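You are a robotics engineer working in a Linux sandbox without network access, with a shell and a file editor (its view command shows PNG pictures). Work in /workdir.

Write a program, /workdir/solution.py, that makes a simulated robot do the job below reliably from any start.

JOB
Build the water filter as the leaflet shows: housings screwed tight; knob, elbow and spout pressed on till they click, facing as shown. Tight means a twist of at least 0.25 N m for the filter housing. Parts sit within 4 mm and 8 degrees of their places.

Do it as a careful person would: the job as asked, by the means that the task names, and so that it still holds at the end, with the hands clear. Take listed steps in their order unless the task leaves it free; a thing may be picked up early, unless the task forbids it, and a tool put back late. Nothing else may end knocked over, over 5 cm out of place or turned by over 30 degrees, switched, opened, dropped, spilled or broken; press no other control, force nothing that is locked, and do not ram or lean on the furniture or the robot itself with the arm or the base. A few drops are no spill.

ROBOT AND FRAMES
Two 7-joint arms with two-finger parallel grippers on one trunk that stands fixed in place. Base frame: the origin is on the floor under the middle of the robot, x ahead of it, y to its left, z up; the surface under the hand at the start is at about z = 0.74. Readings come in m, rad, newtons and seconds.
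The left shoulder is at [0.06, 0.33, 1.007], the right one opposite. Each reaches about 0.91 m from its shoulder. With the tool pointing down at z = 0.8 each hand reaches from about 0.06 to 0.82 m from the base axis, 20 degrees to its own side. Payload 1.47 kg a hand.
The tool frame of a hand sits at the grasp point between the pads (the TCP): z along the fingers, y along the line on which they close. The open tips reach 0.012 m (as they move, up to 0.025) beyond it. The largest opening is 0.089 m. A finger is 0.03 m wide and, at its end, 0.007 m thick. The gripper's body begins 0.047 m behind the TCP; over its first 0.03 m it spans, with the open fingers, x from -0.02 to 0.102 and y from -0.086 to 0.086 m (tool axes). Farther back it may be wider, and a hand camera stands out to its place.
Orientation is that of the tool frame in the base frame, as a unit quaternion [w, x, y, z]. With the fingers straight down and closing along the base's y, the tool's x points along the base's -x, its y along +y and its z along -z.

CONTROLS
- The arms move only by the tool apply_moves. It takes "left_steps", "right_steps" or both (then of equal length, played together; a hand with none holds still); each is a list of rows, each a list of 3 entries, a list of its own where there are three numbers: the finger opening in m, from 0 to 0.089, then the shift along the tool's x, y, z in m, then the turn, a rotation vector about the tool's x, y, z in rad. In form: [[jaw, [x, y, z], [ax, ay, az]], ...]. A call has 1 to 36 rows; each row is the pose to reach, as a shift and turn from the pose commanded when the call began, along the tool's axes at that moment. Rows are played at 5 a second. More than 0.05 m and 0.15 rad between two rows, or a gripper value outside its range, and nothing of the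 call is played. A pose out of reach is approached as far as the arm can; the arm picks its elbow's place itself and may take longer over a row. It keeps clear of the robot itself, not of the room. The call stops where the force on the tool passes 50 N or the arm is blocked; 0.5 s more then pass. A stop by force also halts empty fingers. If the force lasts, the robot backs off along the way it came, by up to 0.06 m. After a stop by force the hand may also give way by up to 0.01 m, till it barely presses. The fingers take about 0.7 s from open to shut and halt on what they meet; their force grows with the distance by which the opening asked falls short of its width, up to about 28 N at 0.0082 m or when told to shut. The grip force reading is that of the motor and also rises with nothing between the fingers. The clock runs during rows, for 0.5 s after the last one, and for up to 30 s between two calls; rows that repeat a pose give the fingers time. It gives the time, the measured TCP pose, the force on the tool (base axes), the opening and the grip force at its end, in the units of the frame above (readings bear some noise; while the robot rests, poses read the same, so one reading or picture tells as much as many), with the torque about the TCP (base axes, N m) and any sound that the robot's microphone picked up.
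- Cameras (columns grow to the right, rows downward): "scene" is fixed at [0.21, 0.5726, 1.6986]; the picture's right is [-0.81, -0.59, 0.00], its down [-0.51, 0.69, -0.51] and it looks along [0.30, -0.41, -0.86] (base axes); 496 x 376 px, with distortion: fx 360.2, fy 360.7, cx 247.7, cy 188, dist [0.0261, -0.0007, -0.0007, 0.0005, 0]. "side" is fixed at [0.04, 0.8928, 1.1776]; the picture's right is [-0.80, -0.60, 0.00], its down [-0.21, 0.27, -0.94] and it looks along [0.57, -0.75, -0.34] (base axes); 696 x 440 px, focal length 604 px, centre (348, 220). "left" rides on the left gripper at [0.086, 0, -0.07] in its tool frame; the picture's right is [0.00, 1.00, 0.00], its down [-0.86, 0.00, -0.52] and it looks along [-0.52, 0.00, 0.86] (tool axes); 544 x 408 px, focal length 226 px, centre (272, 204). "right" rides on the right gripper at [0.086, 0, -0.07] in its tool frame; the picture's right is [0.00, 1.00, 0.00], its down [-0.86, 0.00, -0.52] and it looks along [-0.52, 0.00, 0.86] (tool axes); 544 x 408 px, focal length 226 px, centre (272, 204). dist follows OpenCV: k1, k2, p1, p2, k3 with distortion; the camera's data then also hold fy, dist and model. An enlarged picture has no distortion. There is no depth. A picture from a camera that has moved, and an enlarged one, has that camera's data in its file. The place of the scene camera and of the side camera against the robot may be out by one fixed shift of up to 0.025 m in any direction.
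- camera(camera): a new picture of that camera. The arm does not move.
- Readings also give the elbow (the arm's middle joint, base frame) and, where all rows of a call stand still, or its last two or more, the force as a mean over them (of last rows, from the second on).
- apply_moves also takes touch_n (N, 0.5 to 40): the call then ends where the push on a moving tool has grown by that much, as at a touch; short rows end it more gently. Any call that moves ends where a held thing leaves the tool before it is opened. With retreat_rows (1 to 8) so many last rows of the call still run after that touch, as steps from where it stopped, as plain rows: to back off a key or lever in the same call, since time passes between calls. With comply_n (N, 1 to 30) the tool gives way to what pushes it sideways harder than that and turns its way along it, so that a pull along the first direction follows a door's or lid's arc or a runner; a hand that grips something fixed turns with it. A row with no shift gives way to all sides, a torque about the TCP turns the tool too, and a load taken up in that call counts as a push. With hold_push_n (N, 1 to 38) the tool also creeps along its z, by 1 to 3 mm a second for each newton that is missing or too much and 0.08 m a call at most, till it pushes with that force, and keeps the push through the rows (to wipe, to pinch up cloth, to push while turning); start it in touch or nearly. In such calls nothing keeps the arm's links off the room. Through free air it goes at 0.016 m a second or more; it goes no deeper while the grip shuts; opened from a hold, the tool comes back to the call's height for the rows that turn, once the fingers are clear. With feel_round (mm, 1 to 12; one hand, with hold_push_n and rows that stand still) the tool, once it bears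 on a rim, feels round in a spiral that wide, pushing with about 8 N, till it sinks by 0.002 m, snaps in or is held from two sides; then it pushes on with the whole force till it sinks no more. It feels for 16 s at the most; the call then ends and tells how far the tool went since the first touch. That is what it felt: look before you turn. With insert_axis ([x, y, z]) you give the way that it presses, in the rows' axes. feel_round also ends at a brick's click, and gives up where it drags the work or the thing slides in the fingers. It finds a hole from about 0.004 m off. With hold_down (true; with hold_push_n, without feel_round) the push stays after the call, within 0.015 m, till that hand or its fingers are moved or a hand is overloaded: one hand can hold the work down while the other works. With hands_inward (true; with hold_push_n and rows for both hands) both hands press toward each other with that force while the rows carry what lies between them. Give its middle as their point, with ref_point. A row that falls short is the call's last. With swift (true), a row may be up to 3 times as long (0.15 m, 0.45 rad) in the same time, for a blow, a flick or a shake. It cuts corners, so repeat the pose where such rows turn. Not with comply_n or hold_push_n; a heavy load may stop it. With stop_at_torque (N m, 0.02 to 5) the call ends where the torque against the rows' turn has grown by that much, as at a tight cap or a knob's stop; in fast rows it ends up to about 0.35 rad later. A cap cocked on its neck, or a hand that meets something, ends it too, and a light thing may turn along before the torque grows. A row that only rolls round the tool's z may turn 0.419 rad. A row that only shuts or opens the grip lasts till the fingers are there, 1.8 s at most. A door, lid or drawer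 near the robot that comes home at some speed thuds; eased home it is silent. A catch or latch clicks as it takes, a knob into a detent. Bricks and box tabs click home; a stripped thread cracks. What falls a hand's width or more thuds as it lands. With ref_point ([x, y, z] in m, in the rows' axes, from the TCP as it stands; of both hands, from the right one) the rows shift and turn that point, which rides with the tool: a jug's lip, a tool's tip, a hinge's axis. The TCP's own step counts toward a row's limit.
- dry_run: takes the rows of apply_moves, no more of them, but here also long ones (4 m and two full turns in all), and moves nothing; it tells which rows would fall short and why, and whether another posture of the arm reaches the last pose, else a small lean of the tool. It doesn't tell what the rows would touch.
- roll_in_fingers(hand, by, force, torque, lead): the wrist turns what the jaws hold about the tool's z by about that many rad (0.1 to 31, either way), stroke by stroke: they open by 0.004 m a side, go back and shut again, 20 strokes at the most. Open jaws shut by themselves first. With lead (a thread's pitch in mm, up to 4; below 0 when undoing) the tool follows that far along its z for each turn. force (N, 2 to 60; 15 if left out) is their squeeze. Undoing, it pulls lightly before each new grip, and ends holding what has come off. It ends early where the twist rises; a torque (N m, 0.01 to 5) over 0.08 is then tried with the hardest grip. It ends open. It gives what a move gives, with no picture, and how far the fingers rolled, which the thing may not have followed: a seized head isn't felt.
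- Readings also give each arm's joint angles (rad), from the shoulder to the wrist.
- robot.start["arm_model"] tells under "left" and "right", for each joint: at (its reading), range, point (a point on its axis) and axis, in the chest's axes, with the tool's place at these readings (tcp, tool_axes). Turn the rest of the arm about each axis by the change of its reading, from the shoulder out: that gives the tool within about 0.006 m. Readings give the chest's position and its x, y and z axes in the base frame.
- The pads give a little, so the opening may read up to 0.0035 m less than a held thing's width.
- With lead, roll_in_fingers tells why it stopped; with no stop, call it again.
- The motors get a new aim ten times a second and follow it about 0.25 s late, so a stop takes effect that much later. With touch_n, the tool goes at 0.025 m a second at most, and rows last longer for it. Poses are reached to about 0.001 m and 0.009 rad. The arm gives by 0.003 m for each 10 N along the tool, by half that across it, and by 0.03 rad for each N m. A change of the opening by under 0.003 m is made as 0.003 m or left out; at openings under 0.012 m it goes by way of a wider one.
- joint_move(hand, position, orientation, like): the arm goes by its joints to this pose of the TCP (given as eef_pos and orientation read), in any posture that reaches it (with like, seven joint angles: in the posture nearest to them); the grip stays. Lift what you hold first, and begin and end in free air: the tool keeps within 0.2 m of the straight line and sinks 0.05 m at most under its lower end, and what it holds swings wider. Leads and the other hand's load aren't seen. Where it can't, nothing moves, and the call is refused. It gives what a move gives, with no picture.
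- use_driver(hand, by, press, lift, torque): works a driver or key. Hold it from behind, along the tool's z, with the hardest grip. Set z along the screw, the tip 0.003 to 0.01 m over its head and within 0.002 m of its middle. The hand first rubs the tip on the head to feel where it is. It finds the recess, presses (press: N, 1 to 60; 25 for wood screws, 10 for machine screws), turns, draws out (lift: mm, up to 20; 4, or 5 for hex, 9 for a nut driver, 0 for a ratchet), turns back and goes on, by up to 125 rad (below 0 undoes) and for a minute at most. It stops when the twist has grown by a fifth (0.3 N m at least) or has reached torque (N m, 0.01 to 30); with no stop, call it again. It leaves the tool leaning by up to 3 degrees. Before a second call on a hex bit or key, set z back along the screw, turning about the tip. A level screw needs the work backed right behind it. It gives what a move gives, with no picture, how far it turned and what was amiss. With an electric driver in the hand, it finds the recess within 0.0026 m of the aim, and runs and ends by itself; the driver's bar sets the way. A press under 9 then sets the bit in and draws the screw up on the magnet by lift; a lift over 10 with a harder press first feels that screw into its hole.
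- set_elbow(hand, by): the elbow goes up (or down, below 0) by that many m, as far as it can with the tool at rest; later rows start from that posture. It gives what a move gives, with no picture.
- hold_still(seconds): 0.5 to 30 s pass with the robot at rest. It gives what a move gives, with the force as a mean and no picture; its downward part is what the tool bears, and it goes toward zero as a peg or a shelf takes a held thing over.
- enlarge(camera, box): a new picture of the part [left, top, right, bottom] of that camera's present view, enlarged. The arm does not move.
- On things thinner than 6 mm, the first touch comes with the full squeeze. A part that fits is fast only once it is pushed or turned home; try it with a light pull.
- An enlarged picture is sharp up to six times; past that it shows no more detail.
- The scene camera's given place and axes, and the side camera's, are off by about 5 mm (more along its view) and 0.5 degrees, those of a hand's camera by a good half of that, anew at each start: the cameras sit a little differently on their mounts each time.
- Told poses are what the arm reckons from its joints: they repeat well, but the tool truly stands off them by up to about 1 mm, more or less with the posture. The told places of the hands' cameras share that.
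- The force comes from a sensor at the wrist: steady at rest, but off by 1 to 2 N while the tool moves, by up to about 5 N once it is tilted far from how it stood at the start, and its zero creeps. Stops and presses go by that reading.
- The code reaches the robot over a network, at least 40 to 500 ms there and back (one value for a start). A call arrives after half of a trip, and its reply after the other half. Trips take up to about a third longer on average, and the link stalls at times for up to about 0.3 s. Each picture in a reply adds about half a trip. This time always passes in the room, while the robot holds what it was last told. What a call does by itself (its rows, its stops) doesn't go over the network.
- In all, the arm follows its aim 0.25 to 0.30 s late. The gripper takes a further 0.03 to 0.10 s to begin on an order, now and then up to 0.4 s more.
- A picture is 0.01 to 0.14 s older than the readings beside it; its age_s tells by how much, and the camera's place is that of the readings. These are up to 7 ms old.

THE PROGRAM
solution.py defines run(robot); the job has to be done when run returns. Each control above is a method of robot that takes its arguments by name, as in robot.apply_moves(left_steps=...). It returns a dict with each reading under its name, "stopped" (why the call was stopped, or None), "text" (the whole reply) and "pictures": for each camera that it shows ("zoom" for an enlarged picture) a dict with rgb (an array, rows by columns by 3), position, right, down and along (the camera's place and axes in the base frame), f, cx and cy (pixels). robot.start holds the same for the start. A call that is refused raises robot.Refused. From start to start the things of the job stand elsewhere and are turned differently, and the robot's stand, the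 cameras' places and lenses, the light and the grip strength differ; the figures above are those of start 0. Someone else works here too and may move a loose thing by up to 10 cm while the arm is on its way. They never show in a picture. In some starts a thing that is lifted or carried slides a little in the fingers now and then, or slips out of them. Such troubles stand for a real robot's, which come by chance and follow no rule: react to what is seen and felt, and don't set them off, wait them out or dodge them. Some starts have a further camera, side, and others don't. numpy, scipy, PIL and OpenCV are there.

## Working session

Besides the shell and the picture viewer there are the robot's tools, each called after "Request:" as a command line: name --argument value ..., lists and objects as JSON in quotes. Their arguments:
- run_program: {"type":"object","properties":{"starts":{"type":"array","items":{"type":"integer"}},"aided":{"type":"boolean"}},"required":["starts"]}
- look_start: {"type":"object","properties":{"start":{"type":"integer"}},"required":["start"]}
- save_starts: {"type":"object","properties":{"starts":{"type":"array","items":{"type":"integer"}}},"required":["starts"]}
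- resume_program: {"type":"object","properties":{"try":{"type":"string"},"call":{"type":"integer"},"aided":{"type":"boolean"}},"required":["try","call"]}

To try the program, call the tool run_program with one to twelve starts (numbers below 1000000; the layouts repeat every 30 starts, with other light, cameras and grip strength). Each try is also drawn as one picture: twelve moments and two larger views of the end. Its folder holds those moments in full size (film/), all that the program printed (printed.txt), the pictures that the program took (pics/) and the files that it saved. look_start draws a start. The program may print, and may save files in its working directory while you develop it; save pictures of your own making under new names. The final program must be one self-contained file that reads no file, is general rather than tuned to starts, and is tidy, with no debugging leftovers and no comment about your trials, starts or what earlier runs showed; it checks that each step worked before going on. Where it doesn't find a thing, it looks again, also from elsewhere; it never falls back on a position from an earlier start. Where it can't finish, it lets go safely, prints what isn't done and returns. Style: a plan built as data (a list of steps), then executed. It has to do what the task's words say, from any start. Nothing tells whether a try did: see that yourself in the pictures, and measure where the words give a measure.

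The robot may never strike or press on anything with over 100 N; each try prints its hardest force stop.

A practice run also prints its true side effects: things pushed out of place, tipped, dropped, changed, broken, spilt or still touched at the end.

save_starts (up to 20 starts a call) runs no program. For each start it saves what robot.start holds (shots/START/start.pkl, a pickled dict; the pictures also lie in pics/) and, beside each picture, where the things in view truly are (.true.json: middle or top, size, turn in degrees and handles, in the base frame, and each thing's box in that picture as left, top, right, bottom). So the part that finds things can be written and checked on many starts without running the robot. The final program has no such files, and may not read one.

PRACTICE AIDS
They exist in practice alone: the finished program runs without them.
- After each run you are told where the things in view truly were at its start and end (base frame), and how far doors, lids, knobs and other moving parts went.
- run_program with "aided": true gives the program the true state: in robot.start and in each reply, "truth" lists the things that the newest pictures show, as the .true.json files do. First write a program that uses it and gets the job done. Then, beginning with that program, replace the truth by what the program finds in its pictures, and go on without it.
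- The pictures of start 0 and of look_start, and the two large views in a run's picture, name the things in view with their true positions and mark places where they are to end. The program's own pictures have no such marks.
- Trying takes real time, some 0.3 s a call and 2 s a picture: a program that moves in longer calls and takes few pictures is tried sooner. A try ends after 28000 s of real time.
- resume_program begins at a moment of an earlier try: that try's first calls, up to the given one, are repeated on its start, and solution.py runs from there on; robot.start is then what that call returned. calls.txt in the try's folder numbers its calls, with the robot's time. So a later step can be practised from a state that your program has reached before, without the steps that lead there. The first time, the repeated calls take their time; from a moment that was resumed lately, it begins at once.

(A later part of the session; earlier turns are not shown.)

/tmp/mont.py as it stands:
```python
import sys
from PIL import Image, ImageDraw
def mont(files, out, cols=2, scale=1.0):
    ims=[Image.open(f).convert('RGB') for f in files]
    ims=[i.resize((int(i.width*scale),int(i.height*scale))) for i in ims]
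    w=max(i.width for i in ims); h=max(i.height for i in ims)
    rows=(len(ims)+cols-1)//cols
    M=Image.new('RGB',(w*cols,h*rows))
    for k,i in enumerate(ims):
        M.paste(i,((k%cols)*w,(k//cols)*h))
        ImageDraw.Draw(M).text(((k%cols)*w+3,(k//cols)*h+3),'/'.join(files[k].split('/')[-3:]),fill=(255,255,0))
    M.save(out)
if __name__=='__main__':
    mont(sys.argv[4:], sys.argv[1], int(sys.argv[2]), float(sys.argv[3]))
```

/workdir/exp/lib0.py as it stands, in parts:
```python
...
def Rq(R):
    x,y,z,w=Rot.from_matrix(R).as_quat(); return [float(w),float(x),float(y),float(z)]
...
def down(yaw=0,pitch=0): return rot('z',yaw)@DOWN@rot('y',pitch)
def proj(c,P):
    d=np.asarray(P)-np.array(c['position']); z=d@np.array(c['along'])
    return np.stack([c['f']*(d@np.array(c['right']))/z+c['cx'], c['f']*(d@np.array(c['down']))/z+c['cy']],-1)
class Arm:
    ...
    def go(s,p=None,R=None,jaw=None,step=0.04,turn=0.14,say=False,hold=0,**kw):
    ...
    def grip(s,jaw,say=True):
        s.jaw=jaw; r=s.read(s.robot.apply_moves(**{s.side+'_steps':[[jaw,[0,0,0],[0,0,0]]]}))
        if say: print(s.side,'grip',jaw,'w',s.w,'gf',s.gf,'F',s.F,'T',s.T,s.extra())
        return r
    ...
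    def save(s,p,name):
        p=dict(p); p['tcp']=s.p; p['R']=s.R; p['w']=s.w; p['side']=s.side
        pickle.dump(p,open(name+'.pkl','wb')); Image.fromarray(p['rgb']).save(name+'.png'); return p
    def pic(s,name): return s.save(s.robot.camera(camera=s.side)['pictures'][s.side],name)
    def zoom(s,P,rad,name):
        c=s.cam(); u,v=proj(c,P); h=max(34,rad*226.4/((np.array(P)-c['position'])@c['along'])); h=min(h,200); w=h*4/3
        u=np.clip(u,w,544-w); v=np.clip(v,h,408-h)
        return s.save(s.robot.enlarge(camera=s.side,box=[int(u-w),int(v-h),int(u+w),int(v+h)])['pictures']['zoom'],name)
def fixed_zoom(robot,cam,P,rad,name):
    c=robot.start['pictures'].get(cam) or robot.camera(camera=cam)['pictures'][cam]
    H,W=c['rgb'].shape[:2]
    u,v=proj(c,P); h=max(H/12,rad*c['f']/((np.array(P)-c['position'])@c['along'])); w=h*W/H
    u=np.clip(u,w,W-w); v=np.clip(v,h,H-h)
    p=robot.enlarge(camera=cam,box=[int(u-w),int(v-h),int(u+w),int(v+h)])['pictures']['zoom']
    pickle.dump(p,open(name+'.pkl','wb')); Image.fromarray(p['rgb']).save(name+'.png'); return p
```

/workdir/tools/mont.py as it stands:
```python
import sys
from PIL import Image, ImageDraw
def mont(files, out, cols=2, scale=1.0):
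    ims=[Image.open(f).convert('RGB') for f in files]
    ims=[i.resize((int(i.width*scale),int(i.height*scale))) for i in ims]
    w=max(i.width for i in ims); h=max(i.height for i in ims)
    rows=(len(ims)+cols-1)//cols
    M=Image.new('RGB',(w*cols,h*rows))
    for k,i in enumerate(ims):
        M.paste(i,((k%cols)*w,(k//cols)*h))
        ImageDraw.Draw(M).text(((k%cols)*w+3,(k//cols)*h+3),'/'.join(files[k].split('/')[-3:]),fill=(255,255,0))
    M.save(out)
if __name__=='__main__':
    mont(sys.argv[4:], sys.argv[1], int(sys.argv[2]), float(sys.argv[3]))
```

View /tmp/m1.png

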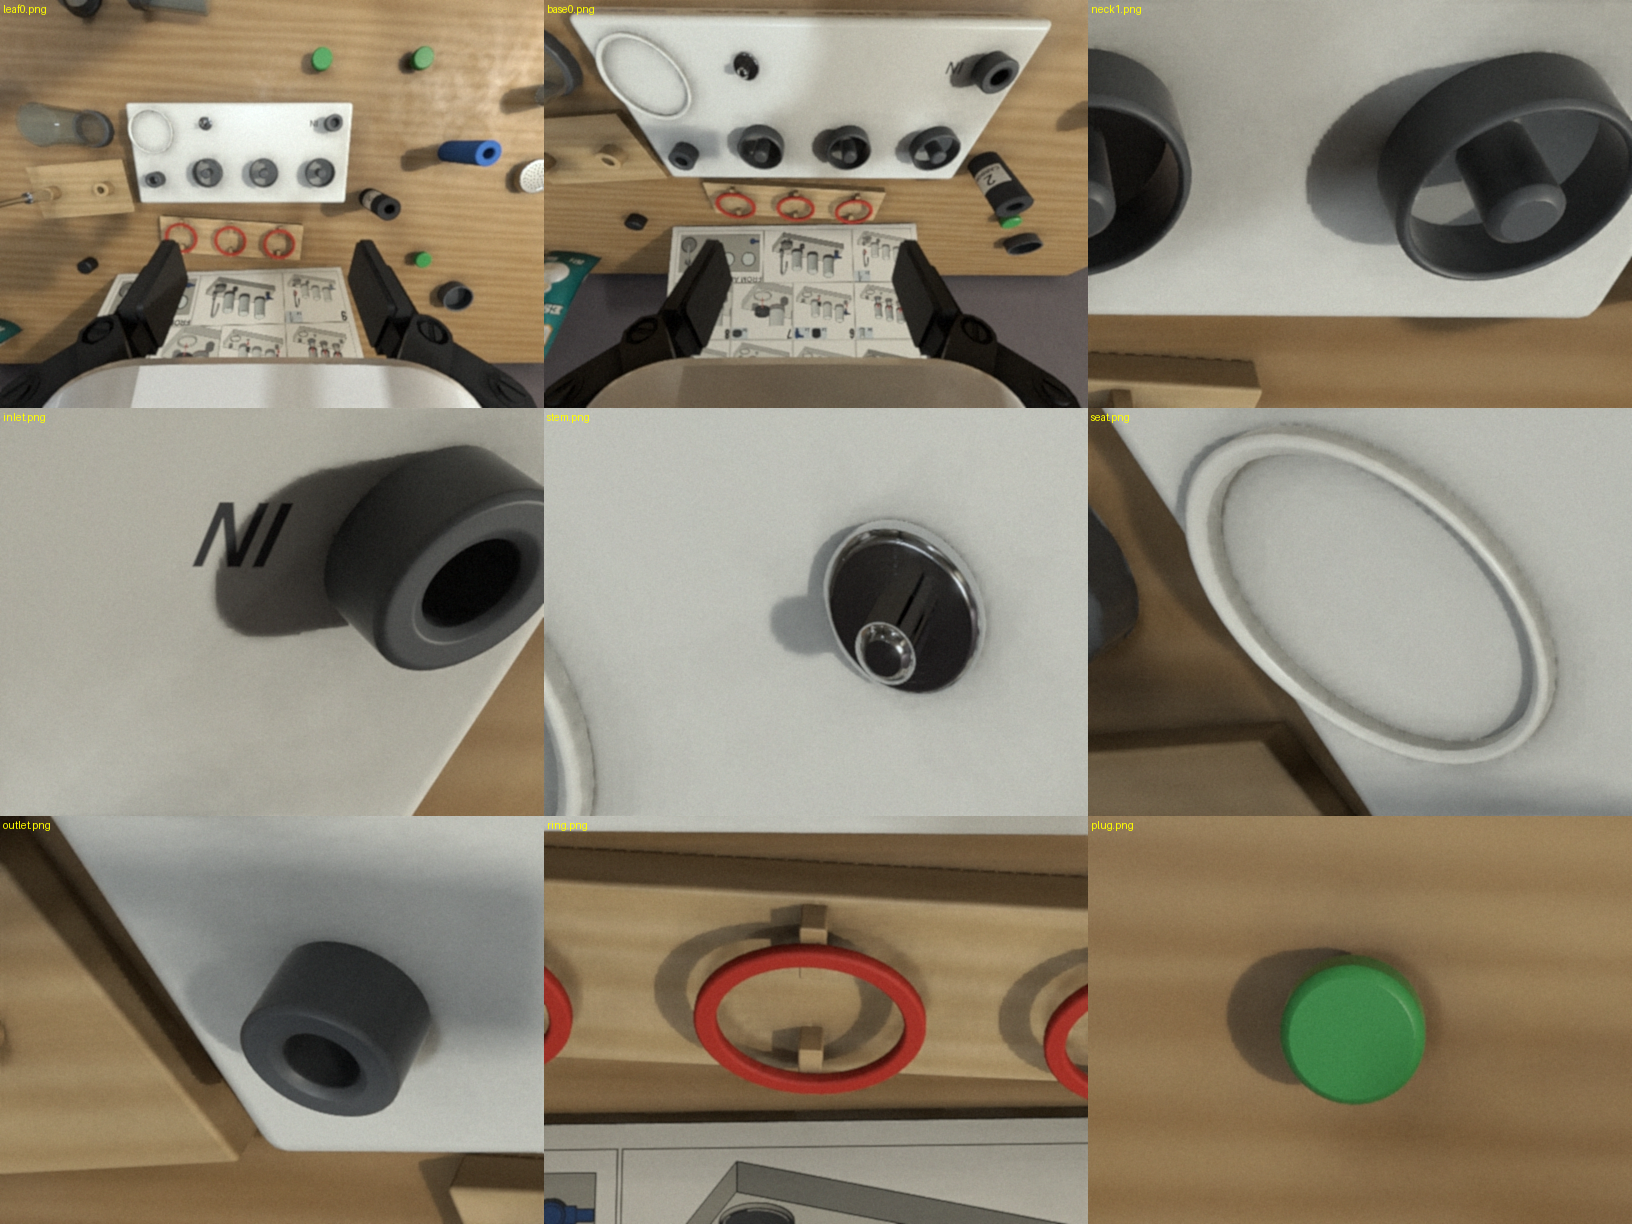

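View /tmp/m2.png

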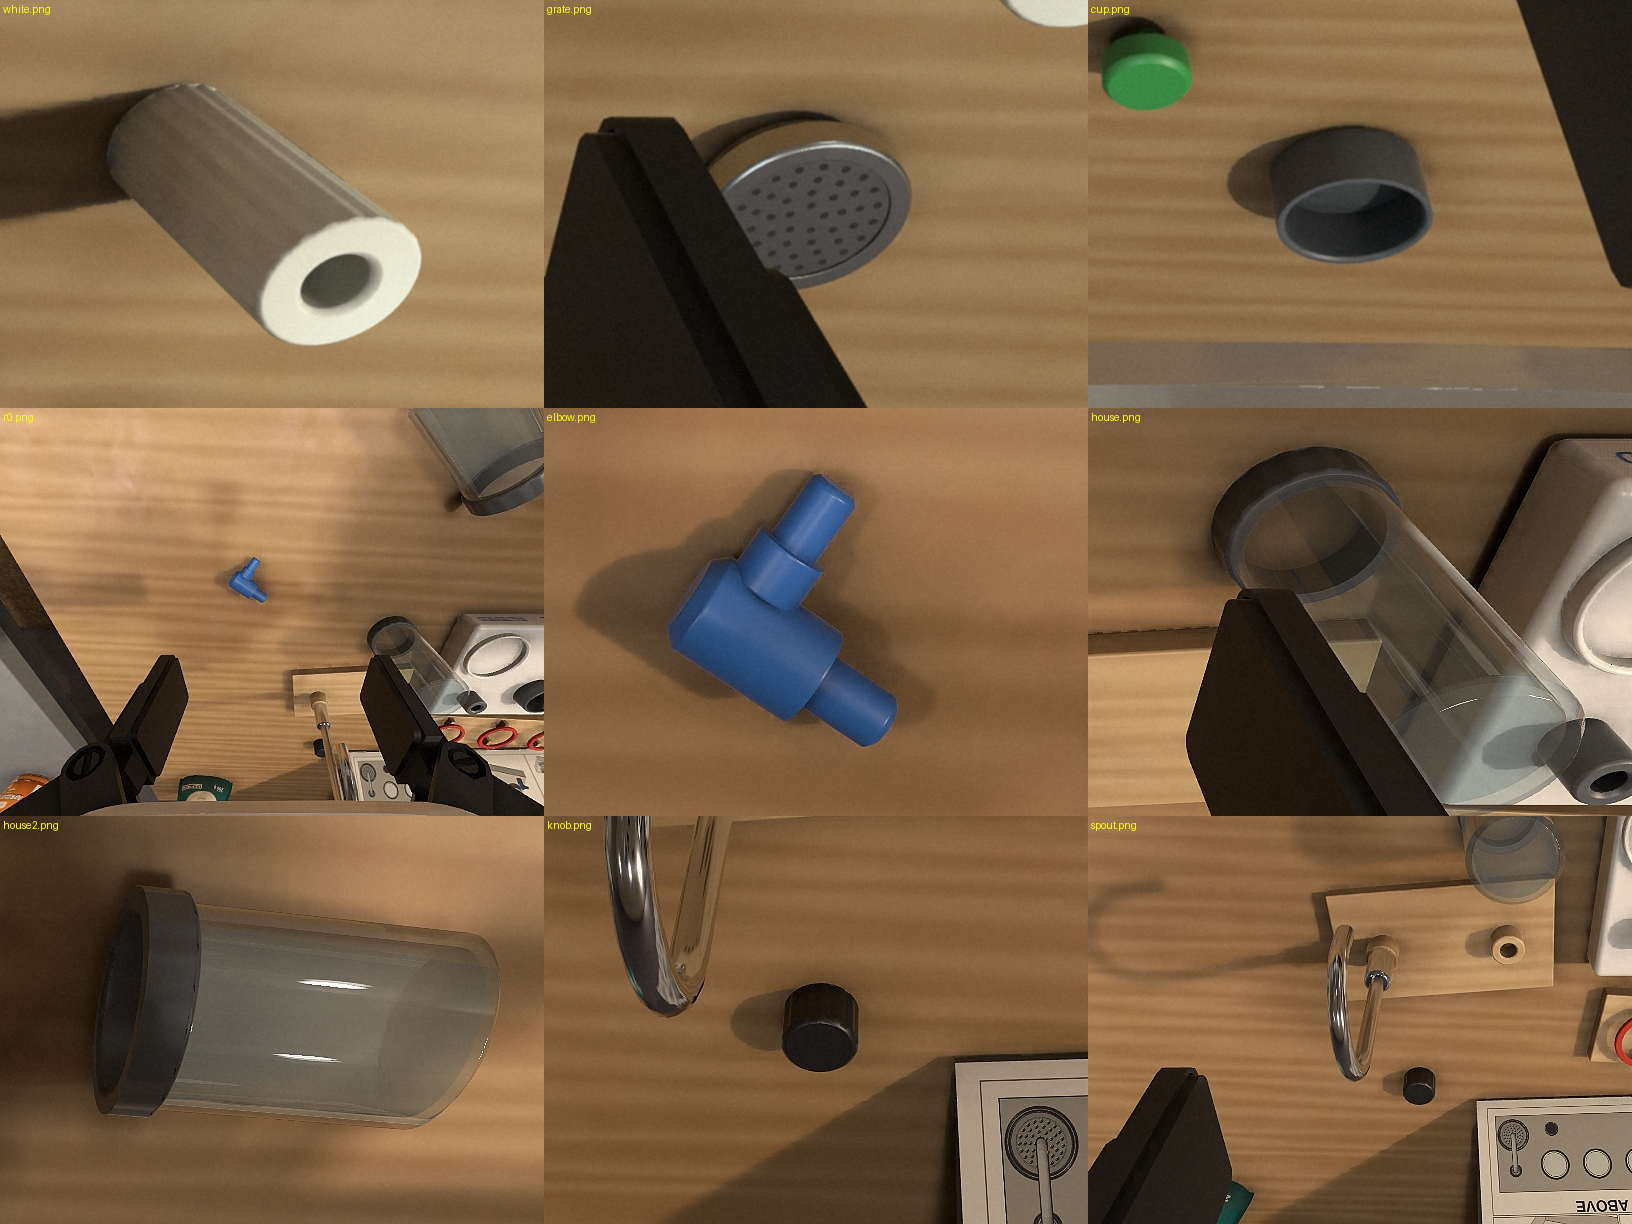

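```bash
cd /workdir/runs/004_start0; python3 ../../tools/mont.py /tmp/m1.png 3 0.75 plug_side.png grate_side.png cup_side.png spout_side.png knob_side.png white_side.png; python3 -c "
from PIL import Image
a=Image.open('leaf3.png').rotate(180);b=Image.open('leaf4.png').rotate(180)
import pickle,numpy as np
c=Image.open('../001_start0/leaf_d.png').crop((180,150,600,400)).resize((1092,650),Image.LANCZOS); c.save('/tmp/m2.png')"
```

```text
(no output)
```

View /tmp/m1.png

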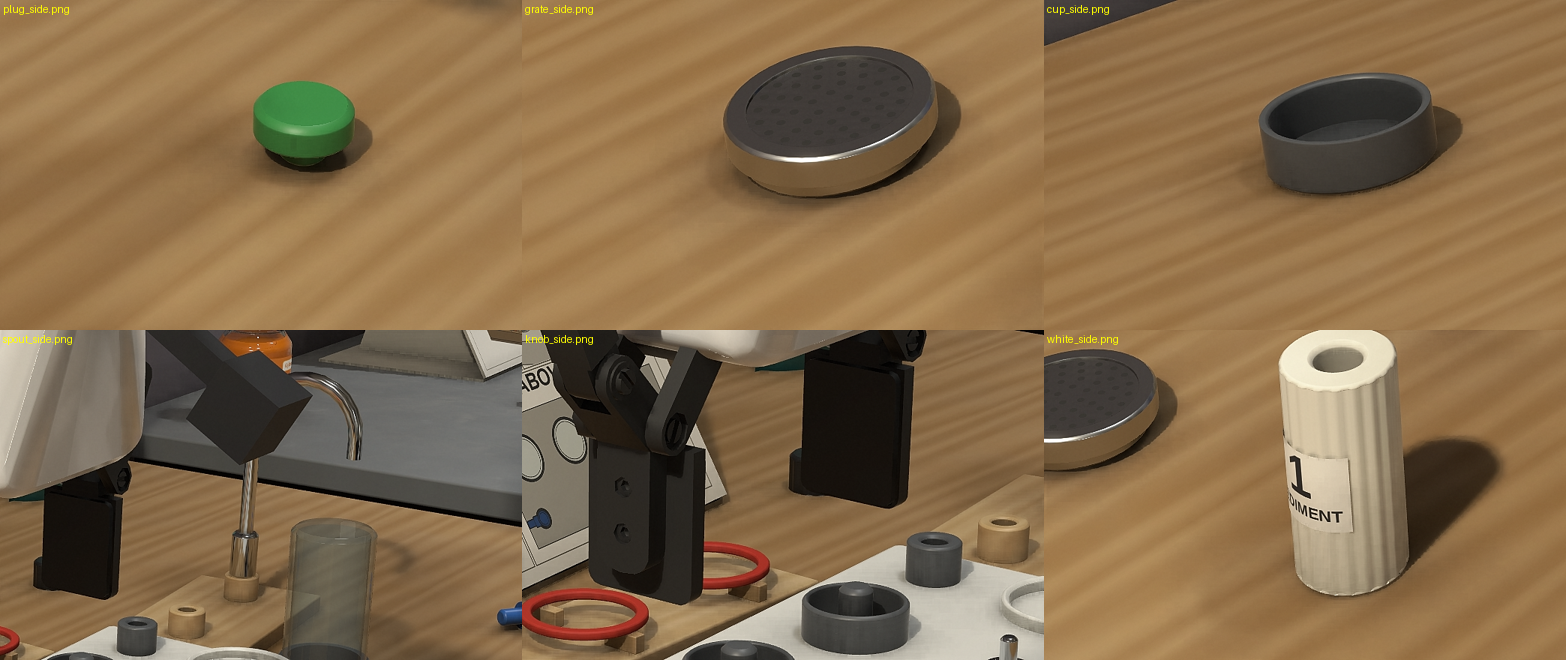

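View /tmp/m2.png

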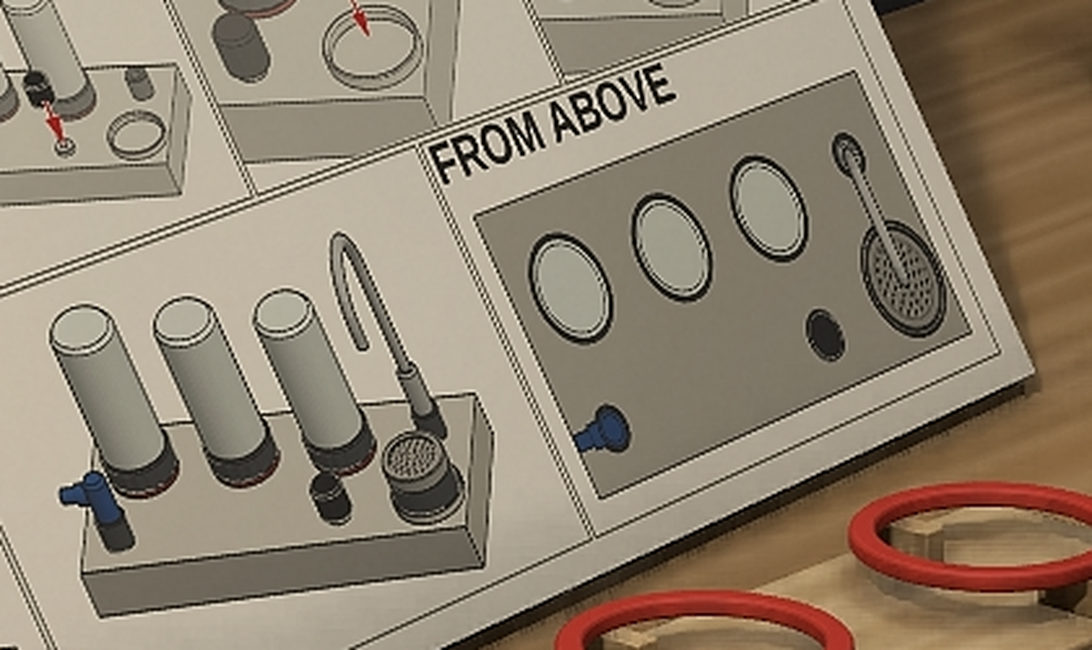

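```bash
cd /workdir; cat > exp/e2.py <<'EOF'
def turn_to(A,p,y0,y1,pitch=0,**kw):
    n=int(np.ceil(abs(y1-y0)/120))
    p0=A.p.copy()
    for k in range(1,n+1):
        A.go(p0+(np.array(p)-p0)*k/n,down(y0+(y1-y0)*k/n,pitch),**kw)
def run(robot):
    L=Arm(robot,'left'); R=Arm(robot,'right')
    r=robot.dry_run(left_steps=[[0.089,[0,0,0],[0,0,-3.0]],[0.089,[0.4,0,0.2],[0,0,-3.0]],[0.089,[-0.5,0,0.2],[0,0,-3.0]]]); print({k:v for k,v in r.items()})
    R.go([0.35,-0.45,1.05])
    # gripper shape seen by the other hand's camera and the side camera
    P=[0.36,0.46,0.98]
    yaw=np.degrees(np.arctan2(0.46-0.8928,0.36-0.04))
    L.go(P,down(yaw+90),say=True); fixed_zoom(robot,'side',np.array(P)+[0,0,0.09],0.13,'g_side_open'); print(L.q)
    L.grip(0.03); fixed_zoom(robot,'side',np.array(P)+[0,0,0.09],0.13,'g_side_30'); 
    L.go(P,down(yaw+180),say=True); print(L.q)
    for j in (0.089,0.06,0.03,0.0):
        L.grip(j); fixed_zoom(robot,'side',np.array(P)+[0,0,0.05],0.09,'g_front_%d'%(j*1000)); L.pic('fing_%d'%(j*1000)); print(L.p,Rq(L.R))
    L.go([0.36,0.42,0.80],down(yaw+180))
    for j in (0.0,0.02,0.035,0.056,0.07,0.089):
        L.grip(j); L.go([0.36,0.42,0.775-0.12*j]); L.go([0.36,0.42,0.74],touch_n=3,step=0.002); print('touch',j,L.p,L.F); L.go([0.36,0.42,0.79])
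    L.go([0.4,0.35,1.0],down(150))
    c=np.array([0.565,0.04,0.78])
    def look(A,yaw,pitch,dist,name,rad=0.13):
        Rr=down(yaw,pitch); al=Rr@[-0.5185,0,0.8551]; dn=Rr@[-0.8551,0,-0.5185]
        p=c-dist*(al-0.25*dn)-Rr@[0.086,0,-0.07]
        A.go(p,Rr,say=True); print(A.q); A.zoom(c,rad,name)
    look(L,150,30,0.3,'L0'); look(L,180,15,0.25,'L1'); look(L,90,15,0.3,'L2',0.17); look(L,0,0,0.25,'L3')
    L.go([0.35,0.4,1.05])
    R.go([0.4,-0.3,1.08],down(-100))
    look(R,-150,30,0.3,'R0'); look(R,-180,15,0.25,'R1'); look(R,-90,15,0.3,'R2',0.17); look(R,0,0,0.25,'R3')
EOF
cat exp/lib0.py exp/e2.py > solution.py
```

```text
(no output)
```

Request:
run_program --starts '[0]'

```text
start 0: the program ran to its end; ended at 84 s after 63 calls; force stops 0; side effects: none; picture: runs/005_start0/film.png
truly, at the start (base frame, m): sealing ring middle [0.717, 0.11, 0.762], turned -94.0 degrees; white cartridge middle [0.474, 0.524, 0.777], turned 176.0 degrees; end plug middle [0.429, 0.314, 0.749], turned 124.0 degrees; sealing ring middle [0.711, 0.025, 0.762], turned -94.0 degrees; black cartridge middle [0.638, 0.265, 0.777], turned -27.0 degrees; end plug middle [0.43, 0.169, 0.749], turned 24.0 degrees; sealing ring middle [0.705, -0.06, 0.762], turned -94.0 degrees; blue cartridge middle [0.56, 0.388, 0.777], turned 143.0 degrees; end plug middle [0.752, 0.371, 0.749], turned -52.0 degrees; drip cup middle [0.831, 0.449, 0.75], turned 58.0 degrees; drip grate middle [0.601, 0.532, 0.747], turned 105.0 degrees; filter housing middle [0.525, -0.185, 0.789], turned -90.0 degrees; filter housing middle [0.351, -0.035, 0.767], turned 85.0 degrees; filter housing middle [0.329, -0.185, 0.767], turned -130.0 degrees; tap knob middle [0.765,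 -0.244, 0.749], turned 132.0 degrees; inlet elbow middle [0.449, -0.351, 0.748], turned -37.0 degrees
truly, at the end (base frame, m): sealing ring middle [0.717, 0.11, 0.762], turned -94.0 degrees; white cartridge middle [0.474, 0.524, 0.777], turned 176.0 degrees; end plug middle [0.429, 0.314, 0.749], turned 124.0 degrees; sealing ring middle [0.711, 0.025, 0.762], turned -94.0 degrees; black cartridge middle [0.638, 0.265, 0.777], turned -27.0 degrees; end plug middle [0.43, 0.169, 0.749], turned 24.0 degrees; sealing ring middle [0.705, -0.06, 0.762], turned -94.0 degrees; blue cartridge middle [0.56, 0.388, 0.777], turned 143.0 degrees; end plug middle [0.752, 0.371, 0.749], turned -52.0 degrees; drip cup middle [0.831, 0.449, 0.75], turned 58.0 degrees; drip grate middle [0.601, 0.532, 0.747], turned 105.0 degrees; filter housing middle [0.525, -0.185, 0.789], turned -90.0 degrees; filter housing middle [0.351, -0.035, 0.767], turned 85.0 degrees; filter housing middle [0.329, -0.185, 0.767], turned -130.0 degrees; tap knob middle [0.765, -0.244, 0.749], turned 132.0 degrees; inlet elbow middle [0.449, -0.351, 0.748], turned -37.0 degrees
.0 F [0.1 0.  0.2] T [0.02 0.   0.  ] stop stopped in row 8 (left hand): the force on the tool changed by as much as was asked; the commanded pose now lies on the row's line, as far along as the tool got ["left joints allow a turn about the tool's z of: [1.745, -4.189]", "stopped in row 8 (left hand): the force on the tool changed by as much as was asked; the commanded pose now lies on the row's line, as far along as the tool got"] real 1.5
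touch 0.089 [0.3609 0.4192 0.7523] [0.1 0.  0.2]
left go [0.4715 0.094  0.9779] -> [0.4719 0.0941 0.9782] w 0.0888 gf 0.1 F [ 0.  -0.2  0.3] T [0.03 0.02 0.01] stop None ["left joints allow a turn about the tool's z of: [3.84, -3.84]"] real 1.5
[ 0.255 -0.295  0.271  2.512  0.175  0.401 -0.127]
left go [0.5099 0.04   0.9476] -> [0.5105 0.0405 0.9477] w 0.0888 gf 0.0 F [0.3 0.2 0.4] T [-0.02  0.05 -0.01] stop None ["left joints allow a turn about the tool's z of: [3.84, -2.269]"] real 1.7
[ 0.115  0.103  0.517  2.061 -0.291  0.789  0.808]
left go [0.565  0.0931 0.9991] -> [0.5644 0.0927 0.9984] w 0.0888 gf 0.1 F [0.  0.  0.4] T [0.02 0.   0.  ] stop None ["left joints allow a turn about the tool's z of: [2.443, -4.363]"] real 2.9
[-0.138  0.236  0.541  1.735  0.138  1.11  -1.244]
left go [0.5748 0.04   0.9562] -> [0.5754 0.0391 0.9562] w 0.0888 gf 0.1 F [0.  0.2 0.2] T [-0.03  0.    0.  ] stop None ["left joints allow a turn about the tool's z of: [0.698, -5.76]"] real 2.5
[-0.037  0.527  0.726  1.496 -0.358  1.26  -2.407]
right go [ 0.4715 -0.014   0.9779] -> [ 0.4711 -0.0142  0.977 ] w 0.0888 gf 0.1 F [0.3 0.6 0.2] T [-0.08  0.03 -0.02] stop None ["right joints allow a turn about the tool's z of: [2.793, -3.491]"] real 2.1
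[ 0.693 -0.133 -0.028  2.367 -0.201  0.394  0.302]
right go [0.5099 0.04   0.9476] -> [0.5091 0.0407 0.9477] w 0.0888 gf 0.0 F [0.2 0.1 0.1] T [-0.01  0.02  0.01] stop None ["right joints allow a turn about the tool's z of: [2.269, -4.014]"] real 1.6
[ 0.721  0.255  0.026  1.84  -0.241  0.867  0.88 ]
right go [ 0.565  -0.0131  0.9991] -> [ 0.565  -0.0136  0.9989] w 0.0888 gf 0.1 F [0.1 0.5 0.2] T [-0.08  0.01  0.01] stop None ["right joints allow a turn about the tool's z of: [4.363, -1.92]"] real 2.6
[ 0.295  0.319  0.216  1.595  0.18   1.115 -1.136]
right go [0.5748 0.04   0.9562] -> [0.5743 0.0397 0.9553] w 0.0888 gf 0.0 F [-0.1  0.  -0.1] T [ 0.01 -0.01  0.  ] stop None ["right joints allow a turn about the tool's z of: [5.76, -0.698]"] real 2.3
[ 0.387  0.614  0.354  1.253 -0.209  1.307 -2.409]
```

```bash
cd /workdir; cd $(ls -d runs/* | tail -1); pwd; cat printed.txt | cut -c1-700 | sed 's/"[a-z]* joints allow.*"//' | head -40;  python3 ../../tools/mont.py /tmp/m1.png 3 0.8 g_side_open.png g_side_30.png g_front_89.png g_front_60.png g_front_30.png g_front_0.png
```

```text
/workdir/runs/005_start0
{'stopped': None, 'text': "left hand would fall short: row 2, 3 (row 2: the arm would meet the robot's body; short by 0.148 m and 0.0 rad; no clear posture reaches the last pose from here)", 'left hand would fall short': "row 2, 3 (row 2: the arm would meet the robot's body; short by 0.148 m and 0.0 rad; no clear posture reaches the last pose from here)", 'pictures': {}}
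left go [0.36 0.46 0.98] -> [0.3596 0.4605 0.9798] w 0.0888 gf 0.1 F [0.2 0.  0.2] T [0.01 0.02 0.  ] stop None [] real 2.2
[ 0.265 -0.609 -0.569  2.464 -0.335  1.225 -2.608]
left grip 0.03 w 0.0297 gf 0.0 F [ 0.  -0.4  0.2] T [0.06 0.   0.  ] []
left go [0.36 0.46 0.98] -> [0.3602 0.4597 0.9797] w 0.0297 gf 0.1 F [-0.1  0.3  0.1] T [-0.04 -0.02  0.  ] stop None [] real 3.1
[-0.065 -0.522 -0.295  2.468 -0.159  1.183 -1.196]
left grip 0.089 w 0.0885 gf 0.1 F [ 0.1 -0.1  0.2] T [ 0.02  0.   -0.01] []
[0.3603 0.4598 0.9802] [0.0010000245009004116, 0.8930218793040676, -0.4500110254051852, -0.0010000245009004116]
left grip 0.06 w 0.0597 gf 0.0 F [ 0.2 -0.1  0.2] T [ 0.02  0.03 -0.01] []
[0.3603 0.4598 0.9802] [0.0010000245009004116, 0.8930218793040676, -0.4500110254051852, -0.0010000245009004116]
left grip 0.03 w 0.0297 gf 0.1 F [ 0.1 -0.2  0.1] T [0.02 0.02 0.  ] []
[0.3603 0.4598 0.9802] [0.0010000245009004116, 0.8930218793040676, -0.4500110254051852, -0.0010000245009004116]
left grip 0.0 w 0.0 gf 22.8 F [ 0.3 -0.2  0.2] T [ 0.02  0.04 -0.01] []
[0.3604 0.4598 0.9802] [0.0010000245009004116, 0.8930218793040676, -0.4500110254051852, -0.0010000245009004116]
left grip 0.0 w 0.0 gf 22.6 F [-0.3 -0.1  0.5] T [ 0.01 -0.06  0.  ] []
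left go [0.36 0.42 0.74] -> [0.3605 0.4202 0.7645] w 0.0 gf 22.7 F [0.1 0.2 0.2] T [-0.03  0.01  0.  ] stop stopped in row 7 (left hand): the force on the tool changed by as much as was asked; the commanded pose now lies on the row's line, as far along as the tool got [] real 3.3
touch 0.0 [0.3605 0.4202 0.7645] [0.1 0.2 0.2]
left grip 0.02 w 0.0201 gf 0.1 F [0.4 0.2 0.1] T [-0.03  0.04 -0.01] []
left go [0.36 0.42 0.74] -> [0.3603 0.4201 0.7655] w 0.0201 gf 0.2 F [0.3 0.  0.7] T [-0.04  0.03 -0.01] stop stopped in row 6 (left hand): the force on the tool changed by as much as was asked; the commanded pose now lies on the row's line, as far along as the tool got [] real 2.4
touch 0.02 [0.3603 0.4201 0.7655] [0.3 0.  0.7]
left grip 0.035 w 0.0348 gf 0.0 F [0.3 0.3 0. ] T [-0.04  0.05  0.  ] []
left go [0.36 0.42 0.74] -> [0.36   0.4199 0.7645] w 0.0348 gf 0.1 F [ 0.1 -0.1  0.6] T [0.03 0.02 0.  ] stop stopped in row 5 (left hand): the force on the tool changed by as much as was asked; the commanded pose now lies on the row's line, as far along as the tool got [] real 1.7
touch 0.035 [0.36   0.4199 0.7645] [ 0.1 -0.1  0.6]
left grip 0.056 w 0.0561 gf 0.1 F [ 0.  -0.1  0.1] T [ 0.02 -0.01  0.  ] []
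left go [0.36 0.42 0.74] -> [0.3601 0.4203 0.762 ] w 0.0561 gf 0.1 F [-0.1  0.1  0.8] T [0.01 0.01 0.01] stop stopped in row 6 (left hand): the force on the tool changed by as much as was asked; the commanded pose now lies on the row's line, as far along as the tool got [] real 1.5
touch 0.056 [0.3601 0.4203 0.762 ] [-0.1  0.1  0.8]
left grip 0.07 w 0.0699 gf 0.0 F [ 0.3  0.4 -0.1] T [-0.06  0.03  0.  ] []
left go [0.36 0.42 0.74] -> [0.361  0.4201 0.7589] w 0.0699 gf 0.3 F [0.  0.1 0.5] T [ 0.   -0.02  0.  ] stop stopped in row 6 (left hand): the force on the tool changed by as much as was asked; the commanded pose now lies on the row's line, as far along as the tool got [] real 1.7
touch 0.07 [0.361  0.4201 0.7589] [0.  0.1 0.5]
left grip 0.089 w 0.0888 gf 0.0 F [ 0.2 -0.1  0.4] T [0.02 0.02 0.  ] []
left go [0.36 0.42 0.74] -> [0.3609 0.4192 0.7523] w 0.0888 gf 0.0 F [0.1 0.  0.2] T [0.02 0.   0.  ] stop stopped in row 8 (left hand): the force on the tool changed by as much as was asked; the commanded pose now lies on the row's line, as far along as the tool got [] real 1.5
touch 0.089 [0.3609 0.4192 0.7523] [0.1 0.  0.2]
left go [0.4715 0.094  0.9779] -> [0.4719 0.0941 0.9782] w 0.0888 gf 0.1 F [ 0.  -0.2  0.3] T [0.03 0.02 0.01] stop None [] real 1.5
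[ 0.255 -0.295  0.271  2.512  0.175  0.401 -0.127]
left go [0.5099 0.04   0.9476] -> [0.5105 0.0405 0.9477] w 0.0888 gf 0.0 F [0.3 0.2 0.4] T [-0.02  0.05 -0.01] stop None [] real 1.7
[ 0.115  0.103  0.517  2.061 -0.291  0.789  0.808]
left go [0.565  0.0931 0.9991] -> [0.5644 0.0927 0.9984] w 0.0888 gf 0.1 F [0.  0.  0.4] T [0.02 0.   0.  ] stop None [] real 2.9
[-0.138  0.236  0.541  1.735  0.138  1.11  -1.244]
left go [0.5748 0.04   0.9562] -> [0.5754 0.0391 0.9562] w 0.0888 gf 0.1 F [0.  0.2 0.2] T [-0.03  0.    0.  ] stop None [] real 2.5
[-0.037  0.527  0.726  1.496 -0.358  1.26  -2.407]
```

View /tmp/m1.png

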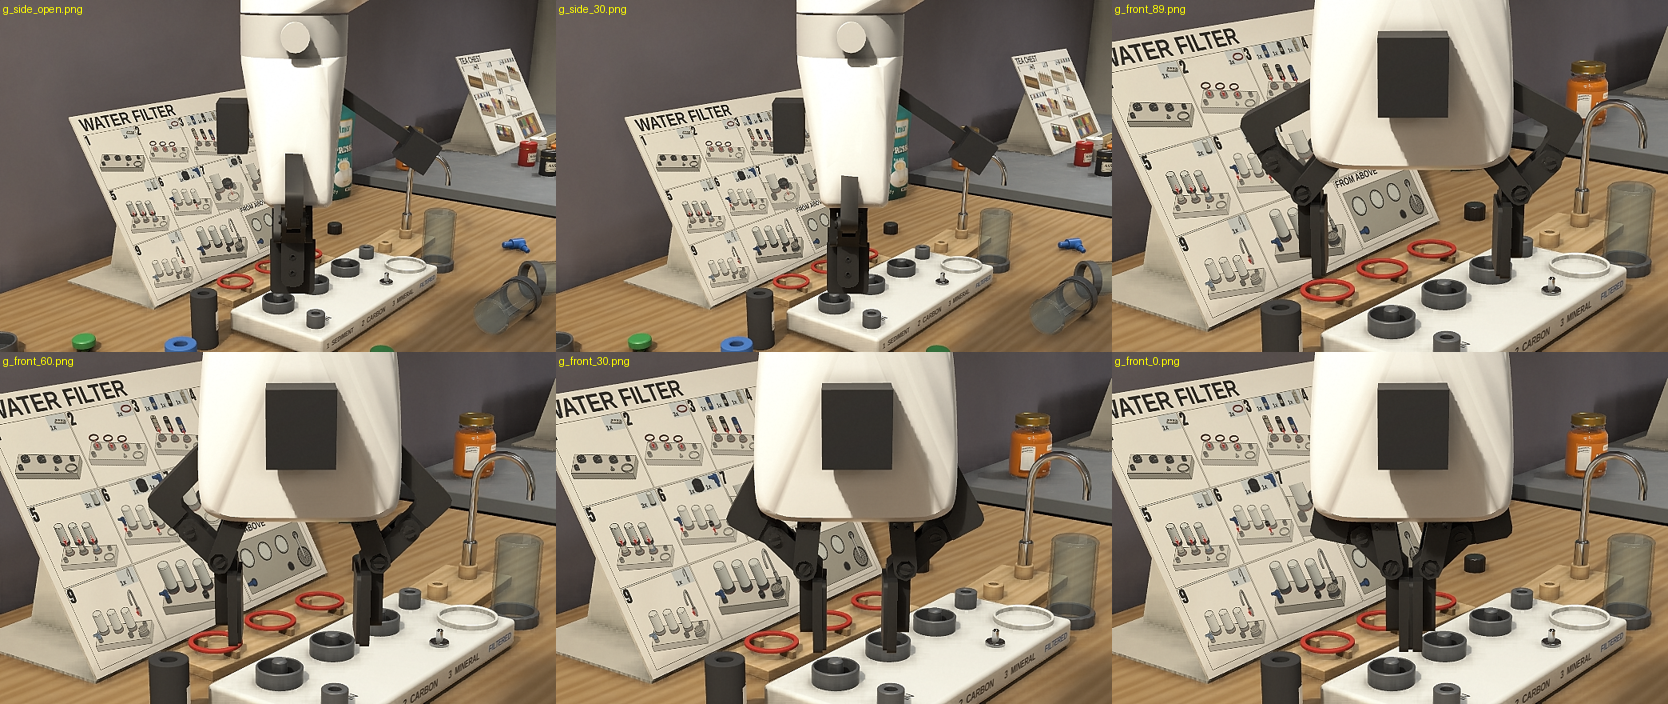

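```bash
cd /workdir
cat > tools/meas.py <<'EOF'
import numpy as np, cv2, pickle
from scipy.spatial.transform import Rotation as Rot
from scipy.optimize import least_squares
from scipy.ndimage import map_coordinates, gaussian_filter
from PIL import Image
np.set_printoptions(precision=4, suppress=True, linewidth=200)
def load(f):
    v=pickle.load(open(f,'rb')); v['img']=np.stack([gaussian_filter(np.sqrt(v['rgb'][...,k]/255.),0.8) for k in range(3)])
    v['Rc']=np.stack([v['right'],v['down'],v['along']],1); v['C']=np.array(v['position']); return v
def campose(v,c):
    R=v['Rc']@Rot.from_rotvec(c[3:6]).as_matrix(); return v['C']+v['Rc']@c[:3],R
def proj(v,P,c=np.zeros(6)):
    C,R=campose(v,c); d=(P-C)@R; return v['f']*d[...,:2]/d[...,2:]+[v['cx'],v['cy']]-0.5
def ray(v,uv,z,c=np.zeros(6)):
    C,R=campose(v,c); d=R@np.array([(uv[0]+.5-v['cx'])/v['f'],(uv[1]+.5-v['cy'])/v['f'],1]); return C+d*(z-C[2])/d[2]
def search(v,uv,n,s):
    t=np.arange(-s-1,s+1.01,0.5); tt=n[:,::-1]*[1,-1]
    Q=uv[:,None,None]+t[None,:,None,None]*n[:,None,None]+np.array([-1.5,0,1.5])[None,None,:,None]*tt[:,None,None]
    pr=np.stack([map_coordinates(ch,[Q[...,1],Q[...,0]],order=1,mode='nearest').mean(2) for ch in v['img']],-1)
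    g=np.linalg.norm(pr[:,2:]-pr[:,:-2],axis=-1); t=t[1:-1]
    pk=(g[:,1:-1]>=g[:,:-2])&(g[:,1:-1]>=g[:,2:]); sc=np.where(pk,np.minimum(g[:,1:-1],0.05)+0.1*g[:,1:-1],0)*np.exp(-0.5*(t[1:-1]/(0.7*s))**2)
    k=sc.argmax(1)+1; i=np.arange(len(uv)); a,b,c=g[i,k-1],g[i,k],g[i,k+1]
    off=t[k]+0.5*np.clip(0.5*(a-c)/np.minimum(a-2*b+c,-1e-9),-1,1)
    H,W=v['rgb'].shape[:2]; ok=(uv[:,0]>s)&(uv[:,0]<W-s)&(uv[:,1]>s)&(uv[:,1]<H-s)&(sc.max(1)>0)
    return uv+n*off[:,None],np.clip((b-0.008)/0.04,0,1)*ok
def circ(c,r,C,part='all',n=40,ax=np.eye(3)):
    d=(C-c)@ax; a0=np.arctan2(d[1],d[0]); h=np.arccos(min(1,r/np.hypot(d[0],d[1])))
    a={'all':np.linspace(0,2*np.pi,n,endpoint=False),'near':np.linspace(-h,h,n//2)*0.9,'far':np.pi+np.linspace(-1,1,n//2)*(np.pi-h)*0.95}[part]+a0
    return c+r*np.stack([np.cos(a),np.sin(a),0*a],1)@ax.T, np.stack([-np.sin(a),np.cos(a),0*a],1)@ax.T
def sides(c,r,h0,h1,C,n=6,ax=np.eye(3)):
    d=(C-c)@ax; a0=np.arctan2(d[1],d[0]); h=np.arccos(min(1,r/np.hypot(d[0],d[1])))
    a=np.repeat([a0-h,a0+h],n); z=np.tile(np.linspace(h0,h1,n),2)
    return c+np.stack([r*np.cos(a),r*np.sin(a),z],1)@ax.T, np.tile(ax[:,2],(2*n,1))
def line(a,b,n=12):
    a=np.array(a);b=np.array(b); return a+np.linspace(0.1,0.9,n)[:,None]*(b-a), np.tile((b-a)/np.linalg.norm(b-a),(n,1))
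def fit(views,model,P,free,prior={},sched=(12,8,5,3,2,2),out=None):
    """P: dict name->value; model(P,v,C)->list of (pts,tan); cam params P[side+'0..5']"""
    P=dict(P)
    def cp(P,v): return np.array([P.get(v.get('side','x')+str(k),0) for k in range(6)])+np.r_[[P.get(v['name']+'_'+str(k),0) for k in range(6)]]
    def pts(P,v):
        c=cp(P,v); m=model(P,v,campose(v,c)[0]); X=np.vstack([a for a,b in m]); T=np.vstack([b for a,b in m]); return X,T,c
    for s in sched:
        obs=[]
        for v in views:
            X,T,c=pts(P,v); uv=proj(v,X,c); t=proj(v,X+1e-4*T,c)-uv; t/=np.linalg.norm(t,axis=1)[:,None]; n=t[:,::-1]*[1,-1]
            q,w=search(v,uv,n,s); obs.append((q,n,w))
        def res(x):
            Q=dict(P); Q.update(zip(free,x*1e-3)); r=[]
            for v,(q,n,w) in zip(views,obs):
                X,T,c=pts(Q,v); r.append(((proj(v,X,c)-q)*n).sum(1)*np.sqrt(w))
            r.append([(Q[k]-m)/sd*0.5 for k,(m,sd) in prior.items()])
            return np.concatenate(r)
        o=least_squares(res,np.array([P.get(k,0) for k in free])*1e3,loss='cauchy',f_scale=max(0.4,s/5),max_nfev=12)
        P.update(zip(free,o.x*1e-3))
    print('median abs res',np.median(np.abs(o.fun[o.fun!=0])))
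    if out:
        ims=[]
        for v in views:
            X,T,c=pts(P,v); im=v['rgb'].copy()
            for u in proj(v,X,c): 
                if 0<=u[0]<im.shape[1]-1 and 0<=u[1]<im.shape[0]-1: im[int(round(u[1])),int(round(u[0]))]=(255,0,255); im[int(round(u[1])),int(round(u[0]))+1]=(255,255,0)
            ims.append(im)
        H=max(i.shape[0] for i in ims);W=max(i.shape[1] for i in ims); cols=min(3,len(ims)); M=np.zeros((H*((len(ims)+cols-1)//cols),W*cols,3),'u1')
        for k,i in enumerate(ims): M[k//cols*H:k//cols*H+i.shape[0],k%cols*W:k%cols*W+i.shape[1]]=i
        Image.fromarray(M).save(out)
    return P
EOF
cat > /tmp/a.py <<'EOF'
import sys; sys.path.insert(0,'/workdir/tools')
from meas import *
v=load('runs/004_start0/leaf0.pkl')
for n,uv,z in [('n1',(319,173),.785),('n2',(263,173),.785),('n3',(207,173),.785),('in',(334,123),.785),('out',(153,180),.785),('stem',(205,124),.775),('seat',(151,131),.775),('c1',(352,104),.77),('c2',(127,104),.77),('c3',(346,202),.77),('c4',(136,201),.77)]: print(n,ray(v,uv,z))
v=load('runs/004_start0/base0.pkl')
for n,uv,z in [('n1',(397,153),.785),('n2',(305,152),.785),('n3',(216,152),.785),('in',(455,76),.785),('out',(138,157),.785),('stem',(200,72),.785),('seat',(100,74),.775),('c1',(506,22),.77),('c2',(28,17),.77),('c3',(405,178),.77),('c4',(125,177),.77)]: print(n,ray(v,uv,z))
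EOF
python3 /tmp/a.py
```

```text
n1 [0.5896 0.1629 0.785 ]
n2 [0.5894 0.0808 0.785 ]
n3 [ 0.5892 -0.0014  0.785 ]
in [0.5204 0.1801 0.785 ]
out [ 0.5993 -0.0821  0.785 ]
stem [ 0.5204 -0.0017  0.775 ]
seat [ 0.5297 -0.0803  0.775 ]
c1 [0.4939 0.2078 0.77  ]
c2 [ 0.4929 -0.1117  0.77  ]
c3 [0.6377 0.2113 0.77  ]
c4 [ 0.6352 -0.1218  0.77  ]
n1 [0.5902 0.1685 0.785 ]
n2 [0.5898 0.0812 0.785 ]
n3 [ 0.5905 -0.0029  0.785 ]
in [0.5217 0.1799 0.785 ]
out [ 0.5972 -0.0794  0.785 ]
stem [ 0.5205 -0.0013  0.785 ]
seat [ 0.5263 -0.0797  0.775 ]
c1 [0.4941 0.2037 0.77  ]
c2 [ 0.4938 -0.1102  0.77  ]
c3 [0.6378 0.2039 0.77  ]
c4 [ 0.639  -0.1188  0.77  ]
```

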